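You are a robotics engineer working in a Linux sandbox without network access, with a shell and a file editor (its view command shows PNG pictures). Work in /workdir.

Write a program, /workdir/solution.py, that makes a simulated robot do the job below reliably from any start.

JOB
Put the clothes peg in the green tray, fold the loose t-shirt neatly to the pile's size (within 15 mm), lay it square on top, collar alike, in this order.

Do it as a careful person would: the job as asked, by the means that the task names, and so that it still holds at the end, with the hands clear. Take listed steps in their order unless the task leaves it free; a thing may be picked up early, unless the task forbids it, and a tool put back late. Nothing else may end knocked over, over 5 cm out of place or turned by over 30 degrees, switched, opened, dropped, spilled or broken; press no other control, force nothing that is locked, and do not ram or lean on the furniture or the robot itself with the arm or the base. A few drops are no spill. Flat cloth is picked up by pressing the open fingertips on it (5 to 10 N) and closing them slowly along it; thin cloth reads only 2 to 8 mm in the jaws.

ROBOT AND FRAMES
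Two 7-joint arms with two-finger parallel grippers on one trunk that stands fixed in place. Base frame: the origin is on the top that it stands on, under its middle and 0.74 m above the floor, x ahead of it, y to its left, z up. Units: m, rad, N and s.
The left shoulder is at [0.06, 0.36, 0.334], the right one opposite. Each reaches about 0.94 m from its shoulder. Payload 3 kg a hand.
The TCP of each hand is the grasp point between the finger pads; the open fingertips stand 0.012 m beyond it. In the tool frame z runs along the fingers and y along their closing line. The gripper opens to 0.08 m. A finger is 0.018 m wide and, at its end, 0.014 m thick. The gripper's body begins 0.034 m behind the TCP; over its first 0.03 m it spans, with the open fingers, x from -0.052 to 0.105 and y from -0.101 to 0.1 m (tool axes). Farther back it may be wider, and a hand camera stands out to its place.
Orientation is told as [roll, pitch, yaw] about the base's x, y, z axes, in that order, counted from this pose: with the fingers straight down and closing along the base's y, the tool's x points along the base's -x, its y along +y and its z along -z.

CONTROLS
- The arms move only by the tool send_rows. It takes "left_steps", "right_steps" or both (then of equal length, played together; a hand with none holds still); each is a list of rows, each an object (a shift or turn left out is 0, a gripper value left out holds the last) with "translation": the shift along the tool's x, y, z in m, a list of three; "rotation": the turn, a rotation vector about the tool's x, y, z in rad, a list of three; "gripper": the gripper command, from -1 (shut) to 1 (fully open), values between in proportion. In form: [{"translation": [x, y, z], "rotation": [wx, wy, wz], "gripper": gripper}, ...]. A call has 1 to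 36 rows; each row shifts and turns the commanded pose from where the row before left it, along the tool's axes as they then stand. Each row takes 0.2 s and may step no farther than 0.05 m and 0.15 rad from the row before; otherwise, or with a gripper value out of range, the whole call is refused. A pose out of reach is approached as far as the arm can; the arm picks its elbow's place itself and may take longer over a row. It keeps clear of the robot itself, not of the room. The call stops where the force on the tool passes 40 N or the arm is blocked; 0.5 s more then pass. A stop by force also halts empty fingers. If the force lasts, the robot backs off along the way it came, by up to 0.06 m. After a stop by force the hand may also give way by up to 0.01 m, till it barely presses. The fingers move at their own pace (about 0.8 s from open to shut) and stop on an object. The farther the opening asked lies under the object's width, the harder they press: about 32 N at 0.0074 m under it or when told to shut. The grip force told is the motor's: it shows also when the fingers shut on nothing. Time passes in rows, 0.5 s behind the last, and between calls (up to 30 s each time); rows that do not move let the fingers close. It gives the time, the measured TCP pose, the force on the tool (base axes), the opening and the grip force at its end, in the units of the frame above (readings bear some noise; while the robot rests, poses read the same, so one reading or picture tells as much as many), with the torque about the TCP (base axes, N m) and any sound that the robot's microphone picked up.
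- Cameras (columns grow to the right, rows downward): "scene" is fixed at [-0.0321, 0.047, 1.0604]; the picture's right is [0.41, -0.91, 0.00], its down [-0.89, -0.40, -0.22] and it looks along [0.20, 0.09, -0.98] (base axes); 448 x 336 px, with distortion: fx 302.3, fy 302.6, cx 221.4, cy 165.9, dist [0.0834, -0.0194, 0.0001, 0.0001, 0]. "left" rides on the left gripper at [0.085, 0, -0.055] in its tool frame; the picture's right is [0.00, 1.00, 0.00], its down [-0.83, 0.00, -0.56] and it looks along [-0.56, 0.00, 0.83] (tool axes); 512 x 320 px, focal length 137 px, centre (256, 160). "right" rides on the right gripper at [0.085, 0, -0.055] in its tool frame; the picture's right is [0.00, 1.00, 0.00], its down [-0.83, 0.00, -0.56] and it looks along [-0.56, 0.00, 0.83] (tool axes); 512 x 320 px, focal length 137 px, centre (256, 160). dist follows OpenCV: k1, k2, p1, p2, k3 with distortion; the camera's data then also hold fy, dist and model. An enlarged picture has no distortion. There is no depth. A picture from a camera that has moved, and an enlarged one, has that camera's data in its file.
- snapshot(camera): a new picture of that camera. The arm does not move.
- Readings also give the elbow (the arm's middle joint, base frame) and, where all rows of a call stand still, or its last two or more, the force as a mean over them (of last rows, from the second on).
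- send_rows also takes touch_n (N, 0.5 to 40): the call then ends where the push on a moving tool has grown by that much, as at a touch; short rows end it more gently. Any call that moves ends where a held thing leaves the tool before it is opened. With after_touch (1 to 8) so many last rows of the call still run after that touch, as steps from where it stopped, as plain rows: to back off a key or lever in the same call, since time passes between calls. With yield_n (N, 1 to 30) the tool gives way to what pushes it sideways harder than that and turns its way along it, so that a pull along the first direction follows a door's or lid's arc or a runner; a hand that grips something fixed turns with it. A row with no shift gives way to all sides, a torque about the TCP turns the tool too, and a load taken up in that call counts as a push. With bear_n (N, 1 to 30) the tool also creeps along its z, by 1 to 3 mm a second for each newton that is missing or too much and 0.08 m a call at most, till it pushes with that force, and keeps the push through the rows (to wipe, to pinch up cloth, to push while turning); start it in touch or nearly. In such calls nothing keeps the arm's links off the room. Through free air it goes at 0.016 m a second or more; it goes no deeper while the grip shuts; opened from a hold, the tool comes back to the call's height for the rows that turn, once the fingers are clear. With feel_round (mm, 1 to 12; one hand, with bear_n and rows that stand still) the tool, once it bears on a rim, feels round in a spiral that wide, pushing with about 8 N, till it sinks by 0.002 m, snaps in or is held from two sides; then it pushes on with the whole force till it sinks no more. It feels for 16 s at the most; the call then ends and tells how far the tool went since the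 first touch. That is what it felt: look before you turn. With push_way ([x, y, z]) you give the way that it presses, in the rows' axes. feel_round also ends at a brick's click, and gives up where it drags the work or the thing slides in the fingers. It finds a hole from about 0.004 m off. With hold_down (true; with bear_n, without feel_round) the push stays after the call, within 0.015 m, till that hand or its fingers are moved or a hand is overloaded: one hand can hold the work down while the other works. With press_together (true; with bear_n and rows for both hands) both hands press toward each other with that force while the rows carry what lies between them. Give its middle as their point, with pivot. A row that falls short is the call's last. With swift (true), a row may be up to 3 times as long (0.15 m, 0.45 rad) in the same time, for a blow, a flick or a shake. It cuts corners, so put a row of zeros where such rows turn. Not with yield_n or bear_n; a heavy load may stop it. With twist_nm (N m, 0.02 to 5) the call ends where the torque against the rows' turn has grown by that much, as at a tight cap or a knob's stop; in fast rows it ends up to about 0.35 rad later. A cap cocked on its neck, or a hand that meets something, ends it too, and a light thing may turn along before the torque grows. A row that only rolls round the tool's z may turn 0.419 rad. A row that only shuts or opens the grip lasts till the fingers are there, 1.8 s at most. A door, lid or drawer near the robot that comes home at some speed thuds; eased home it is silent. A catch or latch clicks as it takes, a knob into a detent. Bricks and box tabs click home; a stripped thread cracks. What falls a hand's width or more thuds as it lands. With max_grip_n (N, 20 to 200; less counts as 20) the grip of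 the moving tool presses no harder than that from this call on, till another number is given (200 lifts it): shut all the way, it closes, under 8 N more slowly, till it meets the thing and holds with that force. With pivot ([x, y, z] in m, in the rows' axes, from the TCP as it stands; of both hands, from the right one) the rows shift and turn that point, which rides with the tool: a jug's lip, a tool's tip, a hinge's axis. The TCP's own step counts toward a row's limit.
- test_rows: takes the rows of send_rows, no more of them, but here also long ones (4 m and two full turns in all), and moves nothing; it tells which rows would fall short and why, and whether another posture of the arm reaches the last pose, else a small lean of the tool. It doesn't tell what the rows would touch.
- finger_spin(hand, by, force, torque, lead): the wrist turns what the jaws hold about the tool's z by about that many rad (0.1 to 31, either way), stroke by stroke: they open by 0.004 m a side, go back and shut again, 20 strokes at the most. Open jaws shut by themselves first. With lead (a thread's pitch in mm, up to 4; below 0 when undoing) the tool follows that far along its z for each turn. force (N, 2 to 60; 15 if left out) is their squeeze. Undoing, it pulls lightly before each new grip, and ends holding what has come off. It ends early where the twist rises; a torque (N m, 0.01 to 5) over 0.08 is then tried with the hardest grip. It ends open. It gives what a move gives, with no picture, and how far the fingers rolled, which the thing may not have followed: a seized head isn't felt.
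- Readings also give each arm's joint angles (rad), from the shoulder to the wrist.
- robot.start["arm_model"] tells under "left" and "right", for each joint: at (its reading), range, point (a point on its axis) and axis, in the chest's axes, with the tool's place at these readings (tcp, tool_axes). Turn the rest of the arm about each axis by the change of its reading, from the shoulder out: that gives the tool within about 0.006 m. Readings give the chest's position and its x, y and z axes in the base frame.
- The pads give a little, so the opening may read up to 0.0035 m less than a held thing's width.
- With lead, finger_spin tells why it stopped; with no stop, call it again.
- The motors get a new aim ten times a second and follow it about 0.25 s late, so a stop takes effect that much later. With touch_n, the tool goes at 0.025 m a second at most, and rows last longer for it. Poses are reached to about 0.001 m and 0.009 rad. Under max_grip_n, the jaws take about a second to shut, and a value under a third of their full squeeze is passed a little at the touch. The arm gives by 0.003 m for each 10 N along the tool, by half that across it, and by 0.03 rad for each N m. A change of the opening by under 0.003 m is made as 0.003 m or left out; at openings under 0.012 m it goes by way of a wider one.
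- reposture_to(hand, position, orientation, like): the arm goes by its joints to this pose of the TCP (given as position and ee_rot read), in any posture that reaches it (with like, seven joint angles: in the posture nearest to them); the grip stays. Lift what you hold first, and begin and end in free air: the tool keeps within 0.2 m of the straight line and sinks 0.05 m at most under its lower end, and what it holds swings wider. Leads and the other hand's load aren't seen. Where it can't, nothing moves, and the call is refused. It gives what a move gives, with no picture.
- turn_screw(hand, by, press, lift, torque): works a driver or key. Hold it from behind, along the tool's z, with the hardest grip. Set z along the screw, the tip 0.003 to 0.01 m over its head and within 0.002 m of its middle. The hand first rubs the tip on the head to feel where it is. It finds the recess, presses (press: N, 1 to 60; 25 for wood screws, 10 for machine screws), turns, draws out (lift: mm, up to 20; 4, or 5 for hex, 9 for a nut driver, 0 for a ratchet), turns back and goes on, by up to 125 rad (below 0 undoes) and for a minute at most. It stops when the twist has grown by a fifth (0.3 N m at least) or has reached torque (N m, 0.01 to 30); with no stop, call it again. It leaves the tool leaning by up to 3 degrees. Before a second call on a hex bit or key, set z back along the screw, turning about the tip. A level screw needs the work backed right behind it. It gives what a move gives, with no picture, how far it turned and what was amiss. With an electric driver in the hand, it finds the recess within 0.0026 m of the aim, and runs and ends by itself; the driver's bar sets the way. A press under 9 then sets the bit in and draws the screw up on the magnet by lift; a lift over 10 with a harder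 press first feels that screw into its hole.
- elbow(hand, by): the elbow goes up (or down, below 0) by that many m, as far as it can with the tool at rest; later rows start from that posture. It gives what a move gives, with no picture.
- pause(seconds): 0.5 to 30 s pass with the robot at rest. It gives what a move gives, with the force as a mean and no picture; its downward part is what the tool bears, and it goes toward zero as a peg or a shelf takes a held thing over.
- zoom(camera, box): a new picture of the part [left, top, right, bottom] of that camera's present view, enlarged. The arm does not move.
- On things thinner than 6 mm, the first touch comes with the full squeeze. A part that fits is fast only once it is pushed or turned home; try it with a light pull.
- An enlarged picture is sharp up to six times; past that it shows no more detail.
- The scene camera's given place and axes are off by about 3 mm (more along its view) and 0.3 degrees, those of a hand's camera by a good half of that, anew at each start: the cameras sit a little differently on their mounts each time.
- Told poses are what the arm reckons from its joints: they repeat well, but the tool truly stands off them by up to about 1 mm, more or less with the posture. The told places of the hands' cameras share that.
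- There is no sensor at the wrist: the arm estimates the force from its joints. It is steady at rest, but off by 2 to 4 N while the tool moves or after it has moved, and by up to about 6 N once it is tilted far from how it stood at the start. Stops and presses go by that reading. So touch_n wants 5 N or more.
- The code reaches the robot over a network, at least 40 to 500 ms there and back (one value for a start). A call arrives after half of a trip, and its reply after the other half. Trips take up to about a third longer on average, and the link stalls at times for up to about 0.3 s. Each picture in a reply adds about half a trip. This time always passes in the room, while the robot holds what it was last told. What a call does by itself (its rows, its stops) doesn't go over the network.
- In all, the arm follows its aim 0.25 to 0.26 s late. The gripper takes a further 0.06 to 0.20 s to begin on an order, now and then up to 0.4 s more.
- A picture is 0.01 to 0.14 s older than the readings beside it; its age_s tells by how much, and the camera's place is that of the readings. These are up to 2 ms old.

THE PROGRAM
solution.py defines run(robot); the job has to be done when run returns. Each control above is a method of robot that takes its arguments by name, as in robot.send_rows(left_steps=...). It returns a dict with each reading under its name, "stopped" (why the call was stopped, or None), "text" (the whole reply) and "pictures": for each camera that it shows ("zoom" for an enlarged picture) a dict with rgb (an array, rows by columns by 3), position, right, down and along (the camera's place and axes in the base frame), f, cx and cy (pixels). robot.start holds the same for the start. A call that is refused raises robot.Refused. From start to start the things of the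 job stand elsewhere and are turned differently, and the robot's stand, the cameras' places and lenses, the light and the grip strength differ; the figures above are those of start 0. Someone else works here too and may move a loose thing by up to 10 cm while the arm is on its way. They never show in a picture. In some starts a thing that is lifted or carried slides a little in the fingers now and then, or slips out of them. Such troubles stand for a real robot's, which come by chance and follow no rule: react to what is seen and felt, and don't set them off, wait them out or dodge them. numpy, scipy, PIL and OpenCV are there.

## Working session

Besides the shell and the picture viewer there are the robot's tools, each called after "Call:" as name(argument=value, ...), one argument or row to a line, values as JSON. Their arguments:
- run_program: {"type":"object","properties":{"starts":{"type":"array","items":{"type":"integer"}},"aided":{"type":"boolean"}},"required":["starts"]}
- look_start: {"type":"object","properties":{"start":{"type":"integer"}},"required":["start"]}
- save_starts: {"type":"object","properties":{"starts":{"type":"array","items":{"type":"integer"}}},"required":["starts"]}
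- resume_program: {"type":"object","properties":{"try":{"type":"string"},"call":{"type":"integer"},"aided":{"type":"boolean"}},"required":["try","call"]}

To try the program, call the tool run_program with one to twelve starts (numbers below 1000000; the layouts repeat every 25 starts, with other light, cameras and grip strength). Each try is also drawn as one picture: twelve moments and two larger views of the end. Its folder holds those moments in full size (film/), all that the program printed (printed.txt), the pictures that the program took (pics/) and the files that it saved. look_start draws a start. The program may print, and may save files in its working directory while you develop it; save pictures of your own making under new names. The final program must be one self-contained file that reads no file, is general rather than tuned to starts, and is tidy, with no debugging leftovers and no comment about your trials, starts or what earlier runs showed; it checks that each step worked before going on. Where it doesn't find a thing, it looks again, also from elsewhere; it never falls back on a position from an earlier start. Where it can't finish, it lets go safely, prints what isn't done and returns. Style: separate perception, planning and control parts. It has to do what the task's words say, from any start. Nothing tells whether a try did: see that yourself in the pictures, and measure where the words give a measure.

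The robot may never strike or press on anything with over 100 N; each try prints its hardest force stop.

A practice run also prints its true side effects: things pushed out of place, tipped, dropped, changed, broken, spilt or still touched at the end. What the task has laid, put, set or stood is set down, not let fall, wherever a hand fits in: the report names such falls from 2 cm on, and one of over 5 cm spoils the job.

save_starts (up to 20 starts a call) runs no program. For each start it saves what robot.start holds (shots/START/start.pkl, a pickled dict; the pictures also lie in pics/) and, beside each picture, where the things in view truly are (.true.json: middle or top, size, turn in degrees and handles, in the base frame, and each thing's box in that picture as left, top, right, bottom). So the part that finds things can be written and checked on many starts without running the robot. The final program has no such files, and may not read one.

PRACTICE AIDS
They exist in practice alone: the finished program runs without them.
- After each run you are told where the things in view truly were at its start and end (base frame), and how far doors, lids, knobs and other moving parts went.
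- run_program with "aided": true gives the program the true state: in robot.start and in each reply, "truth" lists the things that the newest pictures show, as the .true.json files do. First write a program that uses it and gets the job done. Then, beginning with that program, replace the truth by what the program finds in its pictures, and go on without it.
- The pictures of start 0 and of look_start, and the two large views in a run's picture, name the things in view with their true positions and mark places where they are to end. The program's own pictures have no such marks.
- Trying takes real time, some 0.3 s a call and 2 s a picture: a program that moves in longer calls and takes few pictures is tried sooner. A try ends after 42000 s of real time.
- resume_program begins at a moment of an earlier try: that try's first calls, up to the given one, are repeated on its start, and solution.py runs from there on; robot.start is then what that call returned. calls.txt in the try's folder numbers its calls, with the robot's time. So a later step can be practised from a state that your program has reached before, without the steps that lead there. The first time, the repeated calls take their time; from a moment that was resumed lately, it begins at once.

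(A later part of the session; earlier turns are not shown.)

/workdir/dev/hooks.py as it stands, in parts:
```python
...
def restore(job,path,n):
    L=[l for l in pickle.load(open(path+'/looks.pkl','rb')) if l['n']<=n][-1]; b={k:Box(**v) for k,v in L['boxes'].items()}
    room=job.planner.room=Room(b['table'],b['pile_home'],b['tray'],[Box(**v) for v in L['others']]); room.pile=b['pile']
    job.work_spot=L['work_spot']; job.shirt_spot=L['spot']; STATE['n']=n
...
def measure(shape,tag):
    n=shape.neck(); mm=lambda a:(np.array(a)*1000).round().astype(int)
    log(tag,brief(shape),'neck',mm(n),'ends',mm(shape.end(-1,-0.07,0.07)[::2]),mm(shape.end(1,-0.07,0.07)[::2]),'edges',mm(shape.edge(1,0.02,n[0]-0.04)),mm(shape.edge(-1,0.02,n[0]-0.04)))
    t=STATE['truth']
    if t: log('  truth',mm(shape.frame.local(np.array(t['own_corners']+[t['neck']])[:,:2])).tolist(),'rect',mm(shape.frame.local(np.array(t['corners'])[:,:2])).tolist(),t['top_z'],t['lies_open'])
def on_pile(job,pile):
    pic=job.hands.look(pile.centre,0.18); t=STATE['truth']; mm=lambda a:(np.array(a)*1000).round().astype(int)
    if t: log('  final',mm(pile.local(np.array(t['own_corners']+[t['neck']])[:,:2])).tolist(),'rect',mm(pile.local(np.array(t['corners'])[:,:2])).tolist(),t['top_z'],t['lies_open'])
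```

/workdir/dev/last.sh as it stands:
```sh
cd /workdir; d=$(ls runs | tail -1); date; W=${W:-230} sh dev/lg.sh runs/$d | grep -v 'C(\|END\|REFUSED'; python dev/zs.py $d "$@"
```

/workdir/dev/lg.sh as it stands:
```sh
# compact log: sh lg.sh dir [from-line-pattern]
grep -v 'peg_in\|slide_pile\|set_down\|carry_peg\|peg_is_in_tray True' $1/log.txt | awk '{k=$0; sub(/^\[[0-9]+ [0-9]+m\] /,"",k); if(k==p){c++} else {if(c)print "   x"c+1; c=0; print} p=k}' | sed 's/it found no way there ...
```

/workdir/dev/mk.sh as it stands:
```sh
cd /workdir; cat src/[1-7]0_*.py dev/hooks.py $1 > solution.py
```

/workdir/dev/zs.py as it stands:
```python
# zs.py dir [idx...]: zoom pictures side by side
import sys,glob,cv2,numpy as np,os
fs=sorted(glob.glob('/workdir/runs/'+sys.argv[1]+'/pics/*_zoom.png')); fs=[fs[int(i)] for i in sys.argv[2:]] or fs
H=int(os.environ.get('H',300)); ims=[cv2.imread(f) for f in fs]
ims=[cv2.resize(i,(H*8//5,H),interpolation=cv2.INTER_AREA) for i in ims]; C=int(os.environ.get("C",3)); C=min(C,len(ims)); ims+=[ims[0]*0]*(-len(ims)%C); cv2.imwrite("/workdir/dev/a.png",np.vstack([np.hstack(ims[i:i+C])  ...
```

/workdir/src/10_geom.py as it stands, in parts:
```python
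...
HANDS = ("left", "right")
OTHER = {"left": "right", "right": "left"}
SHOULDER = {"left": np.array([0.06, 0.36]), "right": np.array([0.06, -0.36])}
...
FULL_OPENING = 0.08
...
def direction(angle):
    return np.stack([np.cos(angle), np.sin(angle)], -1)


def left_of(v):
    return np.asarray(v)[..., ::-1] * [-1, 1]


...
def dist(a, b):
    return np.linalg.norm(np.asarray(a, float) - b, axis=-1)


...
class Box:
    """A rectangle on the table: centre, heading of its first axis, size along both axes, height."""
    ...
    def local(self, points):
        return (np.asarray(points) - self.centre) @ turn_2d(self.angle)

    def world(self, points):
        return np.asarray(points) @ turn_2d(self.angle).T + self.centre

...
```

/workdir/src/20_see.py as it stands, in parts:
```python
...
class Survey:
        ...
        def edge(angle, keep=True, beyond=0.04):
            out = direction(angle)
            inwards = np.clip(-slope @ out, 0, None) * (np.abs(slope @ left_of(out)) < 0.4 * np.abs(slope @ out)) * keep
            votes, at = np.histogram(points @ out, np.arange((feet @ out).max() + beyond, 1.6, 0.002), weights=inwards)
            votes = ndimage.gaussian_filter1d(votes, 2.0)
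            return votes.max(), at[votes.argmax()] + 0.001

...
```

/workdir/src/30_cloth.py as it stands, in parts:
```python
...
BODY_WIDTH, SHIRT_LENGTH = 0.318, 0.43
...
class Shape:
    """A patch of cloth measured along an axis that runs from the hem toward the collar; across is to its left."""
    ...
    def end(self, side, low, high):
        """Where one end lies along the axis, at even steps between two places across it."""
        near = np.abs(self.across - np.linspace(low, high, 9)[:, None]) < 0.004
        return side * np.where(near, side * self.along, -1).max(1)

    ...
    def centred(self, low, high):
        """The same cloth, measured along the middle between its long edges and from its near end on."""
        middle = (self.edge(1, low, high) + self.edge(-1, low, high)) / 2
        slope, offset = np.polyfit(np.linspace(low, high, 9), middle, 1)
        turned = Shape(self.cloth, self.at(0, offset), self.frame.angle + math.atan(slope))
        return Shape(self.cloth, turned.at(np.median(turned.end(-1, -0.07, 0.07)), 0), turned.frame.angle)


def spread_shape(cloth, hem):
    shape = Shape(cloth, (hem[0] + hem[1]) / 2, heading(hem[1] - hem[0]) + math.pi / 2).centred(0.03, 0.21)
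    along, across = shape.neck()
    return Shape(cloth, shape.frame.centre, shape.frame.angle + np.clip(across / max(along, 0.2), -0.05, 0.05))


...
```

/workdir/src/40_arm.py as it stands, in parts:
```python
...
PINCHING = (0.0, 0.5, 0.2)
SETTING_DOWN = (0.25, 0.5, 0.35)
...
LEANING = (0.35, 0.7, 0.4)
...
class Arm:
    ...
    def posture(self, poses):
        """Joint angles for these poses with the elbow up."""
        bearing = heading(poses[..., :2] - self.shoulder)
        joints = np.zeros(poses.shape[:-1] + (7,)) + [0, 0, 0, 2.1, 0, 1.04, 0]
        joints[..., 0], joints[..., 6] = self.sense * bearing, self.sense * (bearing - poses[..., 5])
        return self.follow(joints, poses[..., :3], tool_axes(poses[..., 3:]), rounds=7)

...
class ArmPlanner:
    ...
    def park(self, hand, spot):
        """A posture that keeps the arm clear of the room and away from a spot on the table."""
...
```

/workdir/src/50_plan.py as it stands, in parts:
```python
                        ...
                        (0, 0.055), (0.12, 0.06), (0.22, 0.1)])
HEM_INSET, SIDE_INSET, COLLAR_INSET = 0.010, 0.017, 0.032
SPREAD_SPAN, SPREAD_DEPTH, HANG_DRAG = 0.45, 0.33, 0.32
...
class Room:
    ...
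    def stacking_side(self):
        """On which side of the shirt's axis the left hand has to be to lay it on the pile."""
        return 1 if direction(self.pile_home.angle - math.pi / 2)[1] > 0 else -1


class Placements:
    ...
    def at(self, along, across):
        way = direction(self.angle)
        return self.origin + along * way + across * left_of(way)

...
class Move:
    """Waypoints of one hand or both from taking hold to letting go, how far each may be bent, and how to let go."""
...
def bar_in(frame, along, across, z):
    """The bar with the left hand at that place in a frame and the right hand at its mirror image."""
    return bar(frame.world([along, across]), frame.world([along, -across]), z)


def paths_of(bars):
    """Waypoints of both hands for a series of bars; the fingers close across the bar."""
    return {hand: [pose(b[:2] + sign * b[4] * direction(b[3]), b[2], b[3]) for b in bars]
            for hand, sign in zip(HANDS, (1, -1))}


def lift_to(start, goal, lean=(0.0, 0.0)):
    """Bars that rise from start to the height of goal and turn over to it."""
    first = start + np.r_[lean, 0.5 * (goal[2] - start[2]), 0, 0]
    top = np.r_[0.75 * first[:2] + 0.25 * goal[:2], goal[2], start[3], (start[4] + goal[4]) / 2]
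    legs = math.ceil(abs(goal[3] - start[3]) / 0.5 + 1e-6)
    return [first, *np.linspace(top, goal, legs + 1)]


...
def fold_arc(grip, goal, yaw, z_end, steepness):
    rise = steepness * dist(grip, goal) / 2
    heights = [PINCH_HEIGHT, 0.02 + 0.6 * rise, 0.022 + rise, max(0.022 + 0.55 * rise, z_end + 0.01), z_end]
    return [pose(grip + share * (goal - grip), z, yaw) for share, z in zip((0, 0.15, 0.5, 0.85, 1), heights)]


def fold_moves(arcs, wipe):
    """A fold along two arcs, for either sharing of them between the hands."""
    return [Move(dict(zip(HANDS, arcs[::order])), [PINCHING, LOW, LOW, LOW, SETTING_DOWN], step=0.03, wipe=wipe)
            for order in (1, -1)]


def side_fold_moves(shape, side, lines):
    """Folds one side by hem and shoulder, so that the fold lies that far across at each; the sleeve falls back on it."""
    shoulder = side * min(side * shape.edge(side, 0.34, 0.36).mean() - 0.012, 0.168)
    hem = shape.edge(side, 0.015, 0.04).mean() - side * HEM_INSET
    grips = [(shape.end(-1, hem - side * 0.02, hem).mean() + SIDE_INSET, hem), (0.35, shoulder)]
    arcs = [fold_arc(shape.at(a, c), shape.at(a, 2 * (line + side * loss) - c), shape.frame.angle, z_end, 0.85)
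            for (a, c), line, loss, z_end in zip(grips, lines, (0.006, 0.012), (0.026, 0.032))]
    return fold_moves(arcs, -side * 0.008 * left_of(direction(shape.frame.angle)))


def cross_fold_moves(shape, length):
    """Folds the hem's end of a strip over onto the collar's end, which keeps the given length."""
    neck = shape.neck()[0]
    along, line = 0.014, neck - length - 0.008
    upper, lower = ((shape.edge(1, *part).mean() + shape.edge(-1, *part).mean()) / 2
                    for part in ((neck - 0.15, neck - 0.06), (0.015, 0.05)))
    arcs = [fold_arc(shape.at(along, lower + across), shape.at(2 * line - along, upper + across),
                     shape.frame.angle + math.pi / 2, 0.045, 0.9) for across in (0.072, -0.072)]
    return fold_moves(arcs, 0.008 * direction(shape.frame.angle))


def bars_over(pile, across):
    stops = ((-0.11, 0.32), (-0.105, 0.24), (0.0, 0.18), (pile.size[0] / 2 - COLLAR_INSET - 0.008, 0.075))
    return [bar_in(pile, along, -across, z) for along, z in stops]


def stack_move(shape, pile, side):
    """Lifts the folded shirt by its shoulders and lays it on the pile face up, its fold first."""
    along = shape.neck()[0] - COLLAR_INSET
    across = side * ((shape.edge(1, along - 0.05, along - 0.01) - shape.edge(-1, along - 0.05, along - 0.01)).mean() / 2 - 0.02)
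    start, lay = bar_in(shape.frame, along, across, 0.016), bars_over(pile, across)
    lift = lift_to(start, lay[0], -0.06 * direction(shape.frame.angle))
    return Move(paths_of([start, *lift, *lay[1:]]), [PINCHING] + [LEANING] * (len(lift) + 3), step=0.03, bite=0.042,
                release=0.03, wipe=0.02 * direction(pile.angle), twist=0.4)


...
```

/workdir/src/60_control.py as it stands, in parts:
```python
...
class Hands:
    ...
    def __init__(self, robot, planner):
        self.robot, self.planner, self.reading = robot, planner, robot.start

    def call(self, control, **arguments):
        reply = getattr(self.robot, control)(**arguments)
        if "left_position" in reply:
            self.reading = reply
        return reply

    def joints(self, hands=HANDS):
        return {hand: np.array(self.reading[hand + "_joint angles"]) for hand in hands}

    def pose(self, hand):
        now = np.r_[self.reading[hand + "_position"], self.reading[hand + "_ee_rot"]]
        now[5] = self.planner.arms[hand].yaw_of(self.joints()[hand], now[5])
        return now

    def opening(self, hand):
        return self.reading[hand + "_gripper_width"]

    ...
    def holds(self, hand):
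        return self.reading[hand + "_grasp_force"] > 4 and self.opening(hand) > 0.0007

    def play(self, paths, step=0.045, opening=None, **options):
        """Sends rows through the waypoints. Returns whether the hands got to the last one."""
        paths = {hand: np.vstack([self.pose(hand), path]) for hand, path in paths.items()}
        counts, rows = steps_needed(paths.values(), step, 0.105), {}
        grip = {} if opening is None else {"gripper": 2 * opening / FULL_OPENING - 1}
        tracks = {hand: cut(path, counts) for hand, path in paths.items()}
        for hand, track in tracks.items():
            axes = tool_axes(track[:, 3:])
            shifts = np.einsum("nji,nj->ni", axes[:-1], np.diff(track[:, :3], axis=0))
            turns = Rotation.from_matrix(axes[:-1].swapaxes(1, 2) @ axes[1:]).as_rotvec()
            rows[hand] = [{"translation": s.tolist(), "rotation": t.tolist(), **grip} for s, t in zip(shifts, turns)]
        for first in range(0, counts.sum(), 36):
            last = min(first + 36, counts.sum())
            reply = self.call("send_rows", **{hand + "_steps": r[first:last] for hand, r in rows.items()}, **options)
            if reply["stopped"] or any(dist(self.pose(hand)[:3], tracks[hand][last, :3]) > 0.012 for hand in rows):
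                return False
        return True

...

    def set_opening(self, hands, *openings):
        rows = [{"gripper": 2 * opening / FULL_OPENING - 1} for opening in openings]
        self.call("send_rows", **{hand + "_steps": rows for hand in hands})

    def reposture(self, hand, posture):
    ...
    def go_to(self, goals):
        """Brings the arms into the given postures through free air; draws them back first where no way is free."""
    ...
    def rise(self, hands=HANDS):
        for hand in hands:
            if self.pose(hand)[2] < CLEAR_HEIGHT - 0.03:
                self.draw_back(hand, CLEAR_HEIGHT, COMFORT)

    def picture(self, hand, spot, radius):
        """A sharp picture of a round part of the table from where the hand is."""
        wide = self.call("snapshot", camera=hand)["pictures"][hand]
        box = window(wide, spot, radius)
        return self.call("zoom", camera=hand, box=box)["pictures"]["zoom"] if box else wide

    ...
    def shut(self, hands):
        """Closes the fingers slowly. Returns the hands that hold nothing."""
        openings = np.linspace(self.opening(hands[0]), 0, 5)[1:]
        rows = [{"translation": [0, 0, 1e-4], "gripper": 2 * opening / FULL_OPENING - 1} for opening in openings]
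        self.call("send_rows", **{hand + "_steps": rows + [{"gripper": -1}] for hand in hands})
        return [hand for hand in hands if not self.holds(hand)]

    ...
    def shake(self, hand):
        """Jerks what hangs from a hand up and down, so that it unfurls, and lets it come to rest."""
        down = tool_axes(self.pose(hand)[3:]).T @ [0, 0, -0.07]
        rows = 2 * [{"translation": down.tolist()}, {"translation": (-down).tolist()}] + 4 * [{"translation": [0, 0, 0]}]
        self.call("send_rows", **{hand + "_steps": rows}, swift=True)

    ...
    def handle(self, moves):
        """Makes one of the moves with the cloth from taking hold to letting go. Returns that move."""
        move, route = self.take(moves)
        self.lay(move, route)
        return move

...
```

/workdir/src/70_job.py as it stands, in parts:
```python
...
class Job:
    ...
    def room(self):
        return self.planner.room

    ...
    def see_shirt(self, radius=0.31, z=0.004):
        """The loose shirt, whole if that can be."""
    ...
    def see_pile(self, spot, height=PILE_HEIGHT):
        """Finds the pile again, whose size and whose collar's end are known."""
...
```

View /workdir/dev/a.png

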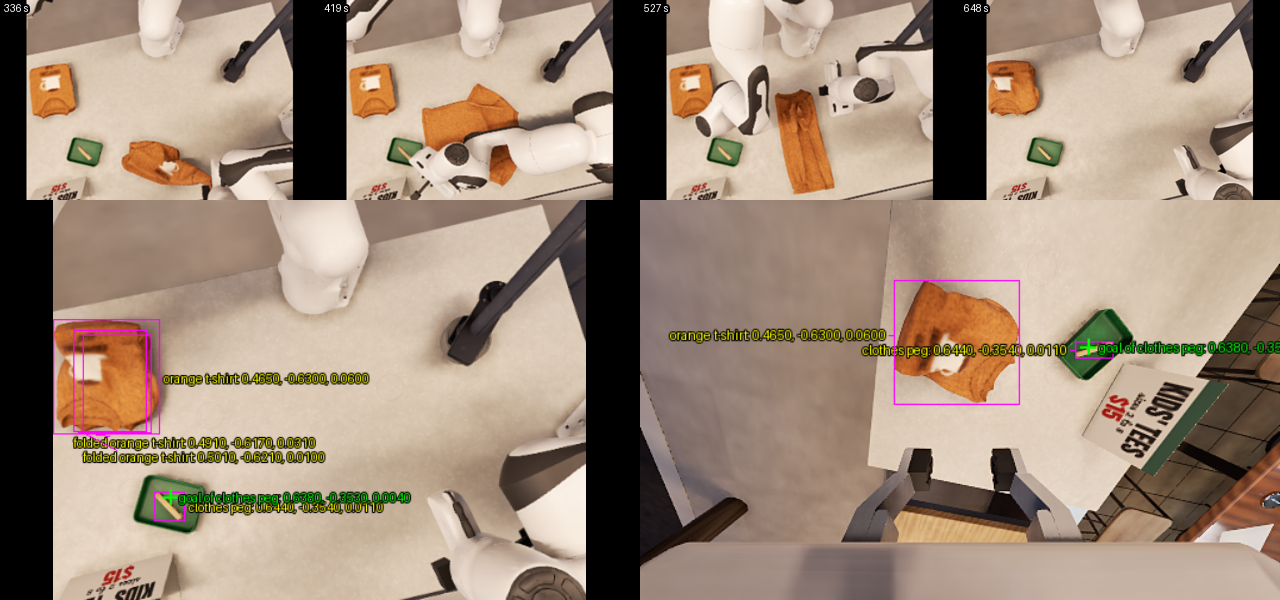

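```bash
cd /workdir; cat > dev/x1.py <<'E'
def sleeve_moves(shape,side,along,drag):
    yaw=shape.frame.angle
    path=[pose(shape.at(along,side*(0.14-d)),z,yaw) for d,z in [(0,0.015),(0.025,0.032),(drag,0.03)]]
    return [Move({h:path},[PINCHING,SETTING_DOWN,SETTING_DOWN],step=0.02,bite=0.032,release=0.025) for h in sorted(HANDS,key=lambda h:abs(dist(SHOULDER[h],path[0][:2])-0.5))]
def tip_fold_moves(shape,side,lines,tip):
    hem = shape.edge(side, 0.015, 0.04).mean() - side * HEM_INSET
    a=shape.end(-1, hem - side * 0.02, hem).mean() + SIDE_INSET
    arcs=[fold_arc(shape.at(a,hem),shape.at(a,2*(lines[0]+side*0.007)-hem),shape.frame.angle,0.026,0.85),
          fold_arc(shape.at(0.32,side*0.22),shape.at(0.32,2*(lines[1]+side*0.012)-side*0.222),shape.frame.angle,0.03,0.85)]
    g=shape.at(tip[0]-0.005,tip[1]-side*0.016); arcs[1][0][:2]=g; arcs[1][1][:2]=0.8*g+0.2*arcs[1][2][:2]
    return fold_moves(arcs, -side * 0.02 * left_of(direction(shape.frame.angle)))
def experiment(job):
    restore(job,'/workdir/runs/031_start13',105)
    shape=Shape(job.see_shirt(),(0.218,0.026),math.radians(49)); half=0.0945
    job.hands.handle(sleeve_moves(shape,1,0.315,0.08))
    job.hands.handle(sleeve_moves(shape,-1,0.315,0.095))
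    shape=Shape(job.see_shirt(0.26),shape.frame.centre,shape.frame.angle); measure(shape,'sleeves')
    for side in (1,-1):
        tip=shape.frame.local(np.array(STATE['truth']['own_corners'])[2 if side>0 else 3,:2])
        job.hands.handle(tip_fold_moves(shape,side,(side*half,side*half),tip))
        shape=Shape(job.see_shirt(0.26),shape.frame.centre,shape.frame.angle); measure(shape,'side')
E
sh dev/mk.sh dev/x1.py
```

```text
(no output)
```

Call:
resume_program(
  try="031_start13",
  call=103,
  aided=true,
)

```text
start 13: the program ran to its end; ended at 344 s after 56 calls; force stops 0; side effects: none; picture: runs/036_start13/film.png
truly, at the start (base frame, m): clothes peg middle [0.12, 0.08, 0.007], turned -98.0 degrees; green tray top [0.399, 0.535, 0.004], turned 166.0 degrees; orange t-shirt middle [0.35, 0.151, 0.022], its own corners (two of the hem, then the upper outer ends) [[0.403, 0.135, 0.003], [0.343, 0.149, 0.002], [0.367, 0.219, 0.001], [0.306, 0.036, 0.002]], the middle of its top edge [0.292, 0.155, 0.002], 22% lying open; green tray middle [0.399, 0.535, 0.014], turned 76.0 degrees; price sign middle [0.362, 0.727, 0.067], turned 45.0 degrees; folded orange t-shirt middle [0.661, 0.374, 0.031], turned 66.0 degrees; folded orange t-shirt middle [0.653, 0.384, 0.01], turned 63.0 degrees
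truly, at the end (base frame, m): clothes peg middle [0.393, 0.535, 0.011], turned -94.0 degrees; green tray top [0.399, 0.535, 0.004], turned 166.0 degrees; orange t-shirt middle [0.375, 0.199, 0.009], its own corners (two of the hem, then the upper outer ends) [[0.275, -0.016, 0.008], [0.2, 0.07, 0.011], [0.427, 0.288, 0.013], [0.417, 0.286, 0.03]], the middle of its top edge [0.497, 0.35, 0.002], 48% lying open
```

```bash
sh /workdir/dev/last.sh 1 2 -1
```

```text
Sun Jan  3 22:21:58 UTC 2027
[107 0m] choose [.023] 1 {L: ([.319, .356], [.379, .303])}
[112 1m] shut {L: .002}
[115 1m] choose [.03] 1 {L: ([.53, .172], [.459, .234])}
[121 2m] shut {L: .0022}
[129 2m] sleeves Shape(Box([.218 .026],49,[. .])) neck [433 2] ends [ 5 8 8 10 14] [422 427 422 427 425] edges [166 161 154 144 135 132 157 143 113] [-122 -123 -121 -120 -116 -114 -128 -119 -103]
[129 2m] truth [[4, -101], [20, 166], [314, 151], [310, -127], [428, 2]] rect [[20, 166], [5, -123], [414, -85], [417, 89]] .039 .72
[129 2m] choose [.01] 1 {L: ([.125, .156], [.221, .073]), R: ([.319, .348], [.45, .248])}
[134 3m] shut {L: .002, R: .0034}
[144 5m] side Shape(Box([.218 .026],49,[. .])) neck [434 0] ends [5 8 8 8 9] [424 427 423 430 426] edges [89 87 86 82 76 71 68 70 73] [-119 -121 -120 -120 -116 -116 -132 -122 -104]
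[144 5m] truth [[4, -98], [23, 50], [328, 3], [308, -131], [428, 0]] rect [[14, 89], [4, -119], [414, -88], [423, 75]] .04 .56
[144 5m] choose [.016] 1 {L: ([.312, -.033], [.284, -.009]), R: ([.504, .18], [.406, .287])}
[149 6m] shut {L: .004, R: .0034}
[159 7m] side Shape(Box([.218 .026],49,[. .])) neck [435 2] ends [6 8 7 8 8] [423 429 423 428 427] edges [82 82 82 80 76 72 70 73 76] [-102 -101 -99 -93 -92 -88 -82 -80 -79]
[159 7m] truth [[6, -71], [21, 42], [335, 14], [327, 20], [428, 2]] rect [[13, 81], [9, -103], [423, -78], [424, 78]] .041 .48
```

View /workdir/dev/a.png

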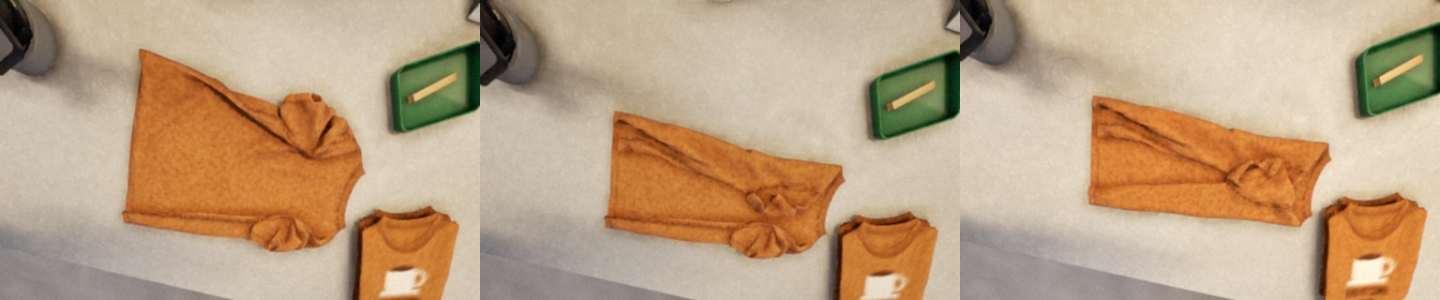

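```bash
cd /workdir; cat >> dev/hooks.py <<'E'
def peek(job,hand,spot,offset,z,yaw,r=0.08):
    p=pose(np.array(spot)+offset,z,yaw); job.hands.rise(); job.hands.go_to({OTHER[hand]:job.planner.park(OTHER[hand],np.array(spot)),hand:job.planner.arms[hand].posture(p)})
    return job.hands.picture(hand,np.array(spot),r)
E
cat > dev/x1.py <<'E'
def experiment(job):
    restore(job,'/workdir/runs/031_start13',105)
    f=Box((0.218,0.026),math.radians(49),(0,0)); a=f.angle
    s=f.world([0.32,-0.17]); peek(job,'right',s,-0.06*direction(a),0.07,a); peek(job,'right',s,0.08*direction(a),0.1,a)
    s=f.world([0.32,0.17]); peek(job,'right',s,-0.06*direction(a+0.9),0.07,a+0.9)
E
sh dev/mk.sh dev/x1.py
```

```text
(no output)
```

Call:
resume_program(
  try="031_start13",
  call=103,
)

```text
start 13: the program ran to its end; ended at 254 s after 16 calls; force stops 0; side effects: none; picture: runs/037_start13/film.png
truly, at the start (base frame, m): clothes peg middle [0.12, 0.08, 0.007], turned -98.0 degrees; green tray top [0.399, 0.535, 0.004], turned 166.0 degrees; orange t-shirt middle [0.35, 0.151, 0.022], its own corners (two of the hem, then the upper outer ends) [[0.403, 0.135, 0.003], [0.343, 0.149, 0.002], [0.367, 0.219, 0.001], [0.306, 0.036, 0.002]], the middle of its top edge [0.292, 0.155, 0.002], 22% lying open; green tray middle [0.399, 0.535, 0.014], turned 76.0 degrees; price sign middle [0.362, 0.727, 0.067], turned 45.0 degrees; folded orange t-shirt middle [0.661, 0.374, 0.031], turned 66.0 degrees; folded orange t-shirt middle [0.653, 0.384, 0.01], turned 63.0 degrees
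truly, at the end (base frame, m): clothes peg middle [0.393, 0.535, 0.011], turned -94.0 degrees; green tray top [0.399, 0.535, 0.004], turned 166.0 degrees; orange t-shirt middle [0.363, 0.196, 0.005], its own corners (two of the hem, then the upper outer ends) [[0.338, -0.077, 0.003], [0.095, 0.128, 0.01], [0.279, 0.382, 0.001], [0.552, 0.149, 0.002]], the middle of its top edge [0.493, 0.343, 0.002], 95% lying open; price sign middle [0.362, 0.727, 0.067], turned 45.0 degrees; green tray middle [0.399, 0.535, 0.014], turned 76.0 degrees; folded orange t-shirt middle [0.672, 0.383, 0.031], turned 63.0 degrees; folded orange t-shirt middle [0.657, 0.389, 0.01], turned 63.0 degrees
```

```bash
sh /workdir/dev/last.sh
```

```text
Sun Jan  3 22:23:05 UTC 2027
```

View /workdir/dev/a.png

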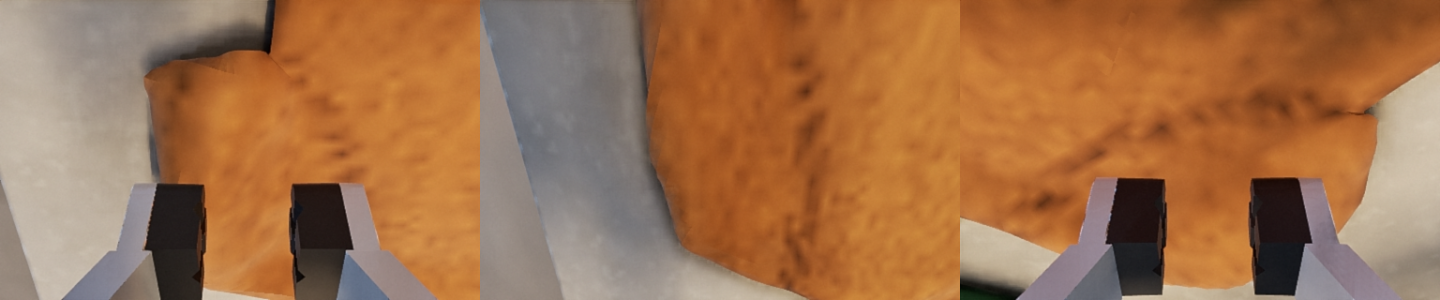

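```bash
cd /workdir; python - <<'E'
p='src/50_plan.py'; s=open(p).read()
a=s.index("def side_fold_moves"); b=s.index("def bars_over")
s=s[:a]+'''def side_fold_moves(shape, side, lines):
    """Folds one side with its sleeve, so that the fold lies that far across at the hem and at the sleeve."""
    sleeve = side * shape.edge(side, 0.29, 0.32).mean()
    along = 0.315 if sleeve > BODY_WIDTH / 2 + 0.02 else 0.33
    outer = side * min(side * shape.edge(side, along - 0.01, along + 0.01).mean() - 0.016, 0.205)
    hem = shape.edge(side, 0.015, 0.04).mean() - side * HEM_INSET
    grips = [(shape.end(-1, hem - side * 0.02, hem).mean() + SIDE_INSET, hem), (along, outer)]
    arcs = [fold_arc(shape.at(a, c), shape.at(a, 2 * line + side * bend - c), shape.frame.angle, z_end, 0.85)
            for (a, c), line, bend, z_end in zip(grips, lines, (0.012, 0.05), (0.028, 0.034))]
    return fold_moves(arcs, -side * 0.02 * left_of(direction(shape.frame.angle)))


def cross_fold_moves(shape, length):
    """Folds the hem's end of a strip over onto the collar's end, which keeps the given length."""
    neck = shape.neck()[0]
    along, line = 0.016, neck - length - 0.02
    upper, lower = ((shape.edge(1, *part).mean() + shape.edge(-1, *part).mean()) / 2
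                    for part in ((neck - 0.15, neck - 0.06), (0.015, 0.05)))
    arcs = [fold_arc(shape.at(along, lower + across), shape.at(2 * line - along, upper + across),
                     shape.frame.angle + math.pi / 2, 0.045, 0.9) for across in (0.078, -0.078)]
    return fold_moves(arcs, 0.03 * direction(shape.frame.angle))


'''+s[b:]
s=s.replace("along - 0.01)).mean() / 2 - 0.02)","along - 0.01)).mean() / 2 - 0.011)")
open(p,'w').write(s)
E
cat > dev/x1.py <<'E'
def experiment(job):
    restore(job,'/workdir/runs/031_start13',105)
    cloth=job.see_shirt(); shape=spread_shape(cloth,cloth.hem()); half=0.093
    for side in (1,-1):
        job.hands.handle(side_fold_moves(shape,side,(side*half,side*half)))
        shape=Shape(job.see_shirt(0.26),shape.frame.centre,shape.frame.angle); measure(shape,'side')
    shape=shape.centred(0.03,0.36)
    job.hands.handle(cross_fold_moves(shape,0.227))
    job.shirt_spot=shape.at(0.32,0)
    shape=Shape(job.see_shirt(0.2,0.012),shape.at(0.2,0),shape.frame.angle).centred(0.03,0.17); measure(shape,'package')
    job.see_pile(job.room.pile.centre); pile=job.room.pile
    job.hands.handle([stack_move(shape,pile,job.room.stacking_side())])
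    on_pile(job,pile)
E
sh dev/mk.sh dev/x1.py
```

```text
(no output)
```

Call:
resume_program(
  try="031_start13",
  call=103,
  aided=true,
)

```text
start 13: the program ran to its end; ended at 292 s after 27 calls; force stops 0; side effects: none; picture: runs/038_start13/film.png
truly, at the start (base frame, m): clothes peg middle [0.12, 0.08, 0.007], turned -98.0 degrees; green tray top [0.399, 0.535, 0.004], turned 166.0 degrees; orange t-shirt middle [0.35, 0.151, 0.022], its own corners (two of the hem, then the upper outer ends) [[0.403, 0.135, 0.003], [0.343, 0.149, 0.002], [0.367, 0.219, 0.001], [0.306, 0.036, 0.002]], the middle of its top edge [0.292, 0.155, 0.002], 22% lying open; green tray middle [0.399, 0.535, 0.014], turned 76.0 degrees; price sign middle [0.362, 0.727, 0.067], turned 45.0 degrees; folded orange t-shirt middle [0.661, 0.374, 0.031], turned 66.0 degrees; folded orange t-shirt middle [0.653, 0.384, 0.01], turned 63.0 degrees
truly, at the end (base frame, m): clothes peg middle [0.393, 0.535, 0.011], turned -94.0 degrees; green tray top [0.399, 0.535, 0.004], turned 166.0 degrees; orange t-shirt middle [0.364, 0.189, 0.007], its own corners (two of the hem, then the upper outer ends) [[0.256, -0.011, 0.022], [0.202, 0.042, 0.017], [0.399, 0.277, 0.011], [0.48, 0.22, 0.026]], the middle of its top edge [0.491, 0.339, 0.002], 57% lying open; folded orange t-shirt middle [0.672, 0.383, 0.031], turned 63.0 degrees; folded orange t-shirt middle [0.657, 0.389, 0.01], turned 63.0 degrees; green tray middle [0.399, 0.535, 0.014], turned 76.0 degrees
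Not done ['put the peg in the tray', 'fold the t-shirt', 'lay it on the pile'] what was carried did not get to its place
```

```bash
H=340 C=2 sh /workdir/dev/last.sh 1 2 3 -1
```

```text
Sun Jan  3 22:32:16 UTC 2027
[107 0m] choose [-.006, .01] 2 {L: ([.278, .391], [.409, .277]), R: ([.116, .136], [.208, .056])}
[112 1m] shut {L: .0036, R: .0032}
[122 2m] side Shape(Box([.218 .026],49,[. .])) neck [425 3] ends [ -6 -5 -5 -10 -13] [413 418 413 418 420] edges [ 93 96 99 101 102 103 104 104 103] [-152 -152 -153 -154 -155 -176 -201 -197 -144]
[122 2m] truth [[-3, -152], [4, 29], [310, 33], [309, -170], [418, 3]] rect [[-6, 89], [-3, -152], [358, -188], [408, 101]] .035 .75
[122 2m] choose [.021] 1 {L: ([.331, -.061], [.251, .009]), R: ([.566, .141], [.447, .244])}
[127 4m] shut {L: .0028, R: .0056}
[128 4m] GAVE UP what was carried did not get to its placeTraceback (most recent call last):
  File "/workdir/dev/zs.py", line 3, in <module>
    fs=sorted(glob.glob('/workdir/runs/'+sys.argv[1]+'/pics/*_zoom.png')); fs=[fs[int(i)] for i in sys.argv[2:]] or fs
                                                                               ~~^^^^^^^^
IndexError: list index out of range
```

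View /workdir/dev/a.png

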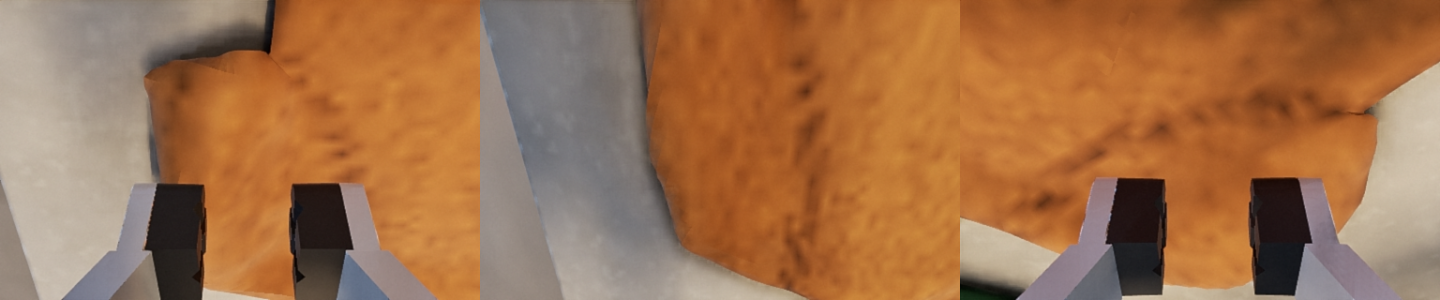

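```bash
cd /workdir; grep -A4 '^#12[78] ' runs/038_start13/calllog.txt | cut -c1-330; grep -h "TEXT" runs/03*/calllog.txt | grep -i "left the\|slip\|leave\|slid" | cut -c1-200 | head
```

```text
#127 send_rows 5 cpu 0.0 real 97.4s t=281.9
    left p=[0.3309, -0.0603, 0.0154] rot=[-0.007, 0.1, -2.421] F=[-2.8, -1.1, 1.1] w=0.0028 g=24.1 J=[1.012, 0.517, -0.019, 2.327, -0.272, 0.33, -1.166]
    right p=[0.5653, 0.1416, 0.0175] rot=[0.009, 0.07, 0.883] F=[-0.1, 2.0, 4.6] w=0.0056 g=4.2 J=[0.794, 0.979, -0.016, 1.374, 0.019, 0.86, -0.112]
[127 4m] shut {'left': 0.0028, 'right': 0.0056}
#128 send_rows 8 cpu 0.1 real 24.5s t=284.7
    left p=[0.2667, -0.0043, 0.0275] rot=[-0.014, 0.122, -2.442] F=[-0.5, -0.8, 2.5] w=0.0028 g=23.9 J=[1.121, 0.363, -0.08, 2.585, -0.377, 0.246, -1.028]
    right p=[0.4628, 0.2306, 0.0315] rot=[0.014, 0.017, 0.941] F=[0.2, 1.6, 0.1] w=0.0048 g=3.0 J=[0.949, 0.932, 0.024, 1.435, -0.007, 0.794, 0.03]
[128 4m] GAVE UP what was carried did not get to its place
[128 4m] > set_down  [0.343 0.157]
    TEXT stopped in row 1 (left hand): the held thing left the tool; the commanded pose is now the measured one
    TEXT hardest press of base, trunk or arm so far: 44 N | stopped in row 3 (right hand): the held thing left the tool; the commanded pose is now the measured one
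    TEXT stopped in row 28 (left hand): the held thing left the tool; the commanded pose is now the measured one
```

```bash
cd /workdir; grep -h -B3 '] shut' runs/03*/calllog.txt | grep -o 'w=0.00[0-9]* g=[0-9.]*' | awk -F'g=' '{b=int($2/5)*5; n[b]++; if($2<15)printf "%s; ",$0} END{print ""; for(k in n)print k,n[k]}' | sort -n | tr '\n' '|'; python - <<'E'
p='/workdir/src/60_control.py'; s=open(p).read()
s=s.replace("""        self.robot, self.planner, self.reading = robot, planner, robot.start
""","""        self.robot, self.planner, self.reading = robot, planner, robot.start
        self.told_shut = dict.fromkeys(HANDS, False)
""")
s=s.replace("""            self.reading = reply
        return reply
""","""            self.reading = reply
        return reply

    def send(self, rows, **options):
        for hand in rows:
            if "gripper" in rows[hand][-1]:
                self.told_shut[hand] = rows[hand][-1]["gripper"] == -1
        return self.call("send_rows", **{hand + "_steps": rows[hand] for hand in rows}, **options)
""")
s=s.replace("""return self.reading[hand + "_grasp_force"] > 4 and self.opening(hand) > 0.0007""","""return self.told_shut[hand] and self.opening(hand) > 0.0007""")
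s=s.replace("""self.call("send_rows", **{hand + "_steps": r[first:last] for hand, r in rows.items()}, **options)""","""self.send({hand: rows[hand][first:last] for hand in rows}, **options)""")
s=s.replace("""    def set_opening(self, hands, *openings):
        rows = [{"gripper": 2 * opening / FULL_OPENING - 1} for opening in openings]
        self.call("send_rows", **{hand + "_steps": rows for hand in hands})
""","""    def set_opening(self, hands, opening):
        self.send(dict.fromkeys(hands, [{"gripper": 2 * opening / FULL_OPENING - 1}]))
""")
s=s.replace("""self.call("send_rows", **{hand + "_steps": rows + [{"gripper": -1}] for hand in hands})""","""self.send(dict.fromkeys(hands, rows + [{"gripper": -1}]))""")
s=s.replace("""self.call("send_rows", **{hand + "_steps": rows}, swift=True)""","""self.send({hand: rows}, swift=True)""")
open(p,'w').write(s)
E
sh dev/mk.sh dev/x1.py
```

```text
0 6|w=0.0077 g=5.0; w=0.0057 g=3.4; w=0.0025 g=12.9; w=0.0063 g=6.2; w=0.0075 g=4.8; w=0.0065 g=7.1; w=0.006 g=5.7; w=0.0063 g=5.8; w=0.0034 g=8.2; w=0.0044 g=5.9; w=0.0066 g=13.4; w=0.0027 g=9.0; w=0.0057 g=5.4; w=0.0019 g=12.4; w=0.0046 g=6.2; w=0.0053 g=8.4; w=0.0046 g=7.1; w=0.0007 g=3.4; w=0.0059 g=3.7; w=0.0046 g=9.4; w=0.0046 g=5.5; w=0.0078 g=10.2; w=0.0068 g=4.4; w=0.0065 g=5.1; w=0.0082 g=6.0; w=0.007 g=6.2; w=0.0046 g=6.7; w=0.0054 g=9.8; w=0.008 g=10.9; w=0.0024 g=9.2; w=0.0022 g=13.5; w=0.0056 g=4.2; |5 20|10 6|15 5|20 33|25 19|30 34|35 25|40 42|
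```

Call:
resume_program(
  try="031_start13",
  call=103,
  aided=true,
)

```text
start 13: the program ran to its end; ended at 380 s after 68 calls; force stops 0; side effects: none; picture: runs/039_start13/film.png
truly, at the start (base frame, m): clothes peg middle [0.12, 0.08, 0.007], turned -98.0 degrees; green tray top [0.399, 0.535, 0.004], turned 166.0 degrees; orange t-shirt middle [0.35, 0.151, 0.022], its own corners (two of the hem, then the upper outer ends) [[0.403, 0.135, 0.003], [0.343, 0.149, 0.002], [0.367, 0.219, 0.001], [0.306, 0.036, 0.002]], the middle of its top edge [0.292, 0.155, 0.002], 22% lying open; green tray middle [0.399, 0.535, 0.014], turned 76.0 degrees; price sign middle [0.362, 0.727, 0.067], turned 45.0 degrees; folded orange t-shirt middle [0.661, 0.374, 0.031], turned 66.0 degrees; folded orange t-shirt middle [0.653, 0.384, 0.01], turned 63.0 degrees
truly, at the end (base frame, m): orange t-shirt middle [0.665, 0.358, 0.05], its own corners (two of the hem, then the upper outer ends) [[0.58, 0.236, 0.011], [0.568, 0.297, 0.03], [0.691, 0.435, 0.043], [0.613, 0.33, 0.051]], the middle of its top edge [0.595, 0.443, 0.043], 32% lying open; folded orange t-shirt middle [0.672, 0.383, 0.031], turned 63.0 degrees; folded orange t-shirt middle [0.657, 0.389, 0.01], turned 63.0 degrees; green tray middle [0.399, 0.535, 0.014], turned 76.0 degrees
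```

```bash
H=340 C=2 sh /workdir/dev/last.sh 1 2 3 -1
```

```text
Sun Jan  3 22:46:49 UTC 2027
[107 0m] choose [-.006, .01] 2 {L: ([.278, .391], [.409, .277]), R: ([.116, .136], [.208, .056])}
[112 1m] shut {L: .0032, R: .0032}
[122 2m] side Shape(Box([.218 .026],49,[. .])) neck [425 3] ends [ -6 -5 -5 -10 -14] [413 419 412 418 419] edges [ 93 95 96 98 97 98 99 100 100] [-154 -154 -155 -155 -155 -173 -201 -197 -144]
[122 2m] truth [[-2, -153], [-1, 34], [309, 28], [310, -170], [418, 3]] rect [[-7, 89], [-2, -153], [359, -188], [406, 100]] .038 .74
[122 2m] choose [.026] 1 {L: ([.333, -.061], [.251, .01]), R: ([.566, .14], [.447, .245])}
[127 3m] shut {L: .003, R: .0036}
[137 4m] side Shape(Box([.218 .026],49,[. .])) neck [422 1] ends [-12 -13 -13 -13 -16] [412 415 410 415 414] edges [89 91 92 93 93 93 95 96 96] [ -96 -99 -102 -104 -104 -102 -102 -104 -103]
[137 4m] truth [[-3, -41], [-5, 28], [306, 24], [316, -48], [415, 1]] rect [[-9, 85], [-11, -92], [399, -102], [403, 96]] .039 .56
[137 4m] choose [.009] 1 {L: ([.164, .077], [.41, .359]), R: ([.282, -.025], [.527, .256])}
[142 5m] shut {L: .0028, R: .002}
[152 7m] package Shape(Box([.341 .166],47,[. .])) neck [231 4] ends [ 1 -1 -1 1 2] [218 226 218 223 223] edges [101 101 99 97 97 97 97 98 98] [-103 -101 -99 -98 -97 -97 -97 -97 -97]
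[152 7m] truth [[180, -30], [186, 40], [117, 26], [130, -43], [225, 4]] rect [[4, 101], [10, -100], [208, -99], [213, 99]] .04 .31
[156 7m] < see_pile Box([.671 .382],154,[.229 .185])
[156 7m] choose [.011] 1 {L: ([.413, .37], [.625, .501]), R: ([.54, .252], [.55, .345])}
[161 10m] shut {L: .004, R: .004}
[170 14m] final [[18, 171], [56, 122], [5, -56], [30, 72], [95, -21]] rect [[-7, 189], [-120, 100], [-52, -96], [107, -65]] .084 .32
```

View /workdir/dev/a.png

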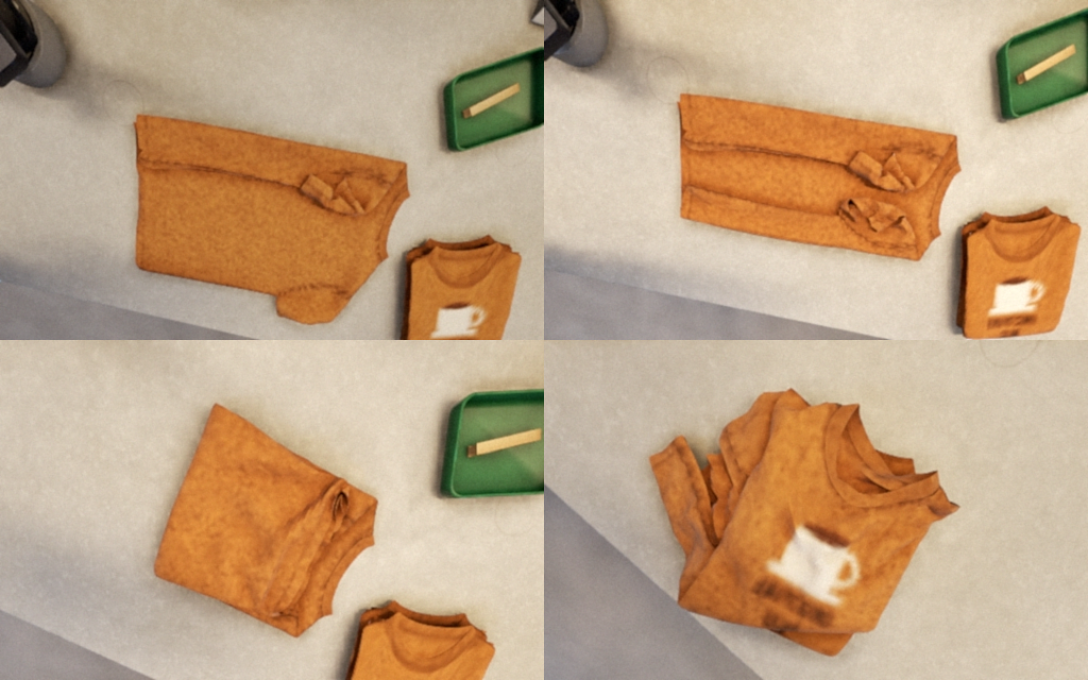

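```bash
cd /workdir; sed -i 's/along, line = 0.016, neck - length - 0.02/along, line = 0.011, neck - length - 0.006/; s/math.pi \/ 2, 0.045, 0.9)/math.pi \/ 2, 0.043, 0.9)/; s/COLLAR_INSET = 0.010, 0.017, 0.032/COLLAR_INSET = 0.010, 0.017, 0.038/' src/50_plan.py
cat > dev/x1.py <<'E'
def experiment(job):
    restore(job,'/workdir/runs/039_start13',137)
    shape=Shape(job.see_shirt(0.26),(0.218,0.026),math.radians(49)).centred(0.03,0.36)
    job.hands.handle(cross_fold_moves(shape,0.227))
    job.shirt_spot=shape.at(0.32,0)
    shape=Shape(job.see_shirt(0.2,0.012),shape.at(0.2,0),shape.frame.angle).centred(0.03,0.17); measure(shape,'package')
    pile=job.room.pile=Box((0.671,0.382),math.radians(154),(0.229,0.189),0.042)
    job.hands.handle([stack_move(shape,pile,job.room.stacking_side())])
    on_pile(job,pile)
E
sh dev/mk.sh dev/x1.py; grep -n zoom runs/039_start13/calls.txt | tail -6; head -2 runs/039_start13/calls.txt
```

```text
105:105 228.1 s zoom
120:120 261.2 s zoom
135:135 290.0 s zoom
150:150 327.4 s zoom
154:154 332.9 s zoom
168:168 376.8 s zoom
1 4.3 s send_rows
2 4.7 s snapshot
```

Call:
resume_program(
  try="039_start13",
  call=133,
  aided=true,
)

```text
start 13: the program ran to its end; ended at 375 s after 34 calls; force stops 0; side effects: none; picture: runs/040_start13/film.png
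truly, at the start (base frame, m): clothes peg middle [0.12, 0.08, 0.007], turned -98.0 degrees; green tray top [0.399, 0.535, 0.004], turned 166.0 degrees; orange t-shirt middle [0.35, 0.151, 0.022], its own corners (two of the hem, then the upper outer ends) [[0.403, 0.135, 0.003], [0.343, 0.149, 0.002], [0.367, 0.219, 0.001], [0.306, 0.036, 0.002]], the middle of its top edge [0.292, 0.155, 0.002], 22% lying open; green tray middle [0.399, 0.535, 0.014], turned 76.0 degrees; price sign middle [0.362, 0.727, 0.067], turned 45.0 degrees; folded orange t-shirt middle [0.661, 0.374, 0.031], turned 66.0 degrees; folded orange t-shirt middle [0.653, 0.384, 0.01], turned 63.0 degrees
truly, at the end (base frame, m): orange t-shirt middle [0.701, 0.395, 0.057], its own corners (two of the hem, then the upper outer ends) [[0.615, 0.353, 0.065], [0.642, 0.426, 0.07], [0.707, 0.418, 0.068], [0.704, 0.328, 0.042]], the middle of its top edge [0.745, 0.48, 0.045], 32% lying open; folded orange t-shirt middle [0.672, 0.383, 0.031], turned 63.0 degrees; folded orange t-shirt middle [0.657, 0.389, 0.01], turned 63.0 degrees; green tray middle [0.399, 0.535, 0.014], turned 76.0 degrees
```

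```bash
H=340 C=2 sh /workdir/dev/last.sh 1 -1
```

```text
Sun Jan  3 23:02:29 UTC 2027
[139 3m] choose [.009] 1 {L: ([.161, .073], [.431, .383]), R: ([.279, -.029], [.549, .281])}
[144 5m] shut {L: .0028, R: .0032}
[154 7m] package Shape(Box([.355 .175],49,[. .])) neck [214 -3] ends [ 9 4 0 -1 -2] [215 215 199 205 203] edges [100 98 98 97 98 97 97 97 97] [-101 -100 -97 -97 -97 -98 -98 -97 -98]
[154 7m] truth [[221, -47], [200, 29], [100, 27], [116, -49], [205, 3]] rect [[3, 99], [20, -100], [211, -90], [195, 98]] .043 .28
[154 7m] choose [.011] 1 {L: ([.405, .365], [.629, .499]), R: ([.536, .251], [.553, .343])}
[159 8m] shut {L: .007, R: .004}
[168 12m] final [[38, 51], [45, -27], [-17, -48], [-53, 34], [-24, -121]] rect [[96, 79], [-125, 68], [-102, -111], [94, -79]] .102 .32
```

View /workdir/dev/a.png

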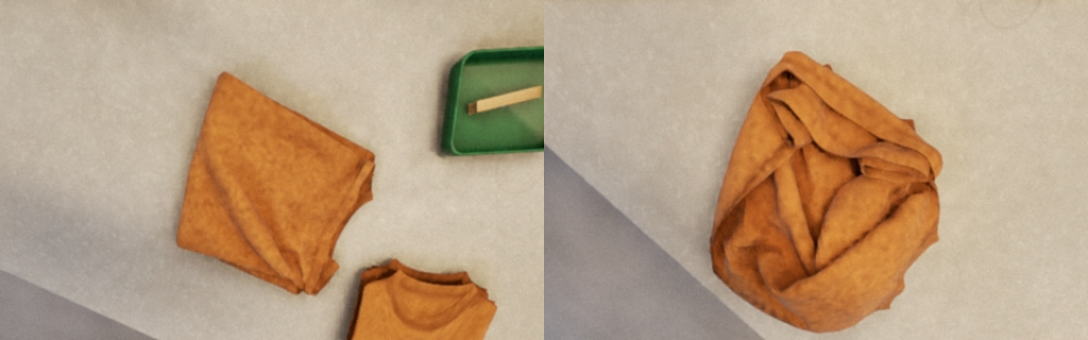

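```bash
cd /workdir; cat > dev/x1.py <<'E'
def fold_held(shape,pile,side):
    across=side*((shape.edge(1,0.02,0.05)-shape.edge(-1,0.02,0.05)).mean()/2-0.02)
    start=bar_in(shape.frame,0.014,across,0.017)
    stops=((-0.13,0.34),(-0.125,0.265),(-0.005,0.17),(pile.size[0]/2-0.022,0.075))
    lay=[bar_in(pile,a,-across,z) for a,z in stops]
    lift=lift_to(start,lay[0],0.08*direction(shape.frame.angle))
    return Move(paths_of([start,*lift,*lay[1:]]),[PINCHING]+[LEANING]*(len(lift)+3),step=0.03,bite=0.034,release=0.03,wipe=0.015*direction(pile.angle),twist=0.4)
def experiment(job):
    restore(job,'/workdir/runs/039_start13',152)
    shape=Shape(job.see_shirt(0.2,0.012),(0.341,0.166),math.radians(47)).centred(0.03,0.17)
    pile=job.room.pile=Box((0.671,0.382),math.radians(154),(0.229,0.189),0.042)
    job.hands.handle([fold_held(shape,pile,1)])
    on_pile(job,pile)
E
sh dev/mk.sh dev/x1.py
```

```text
(no output)
```

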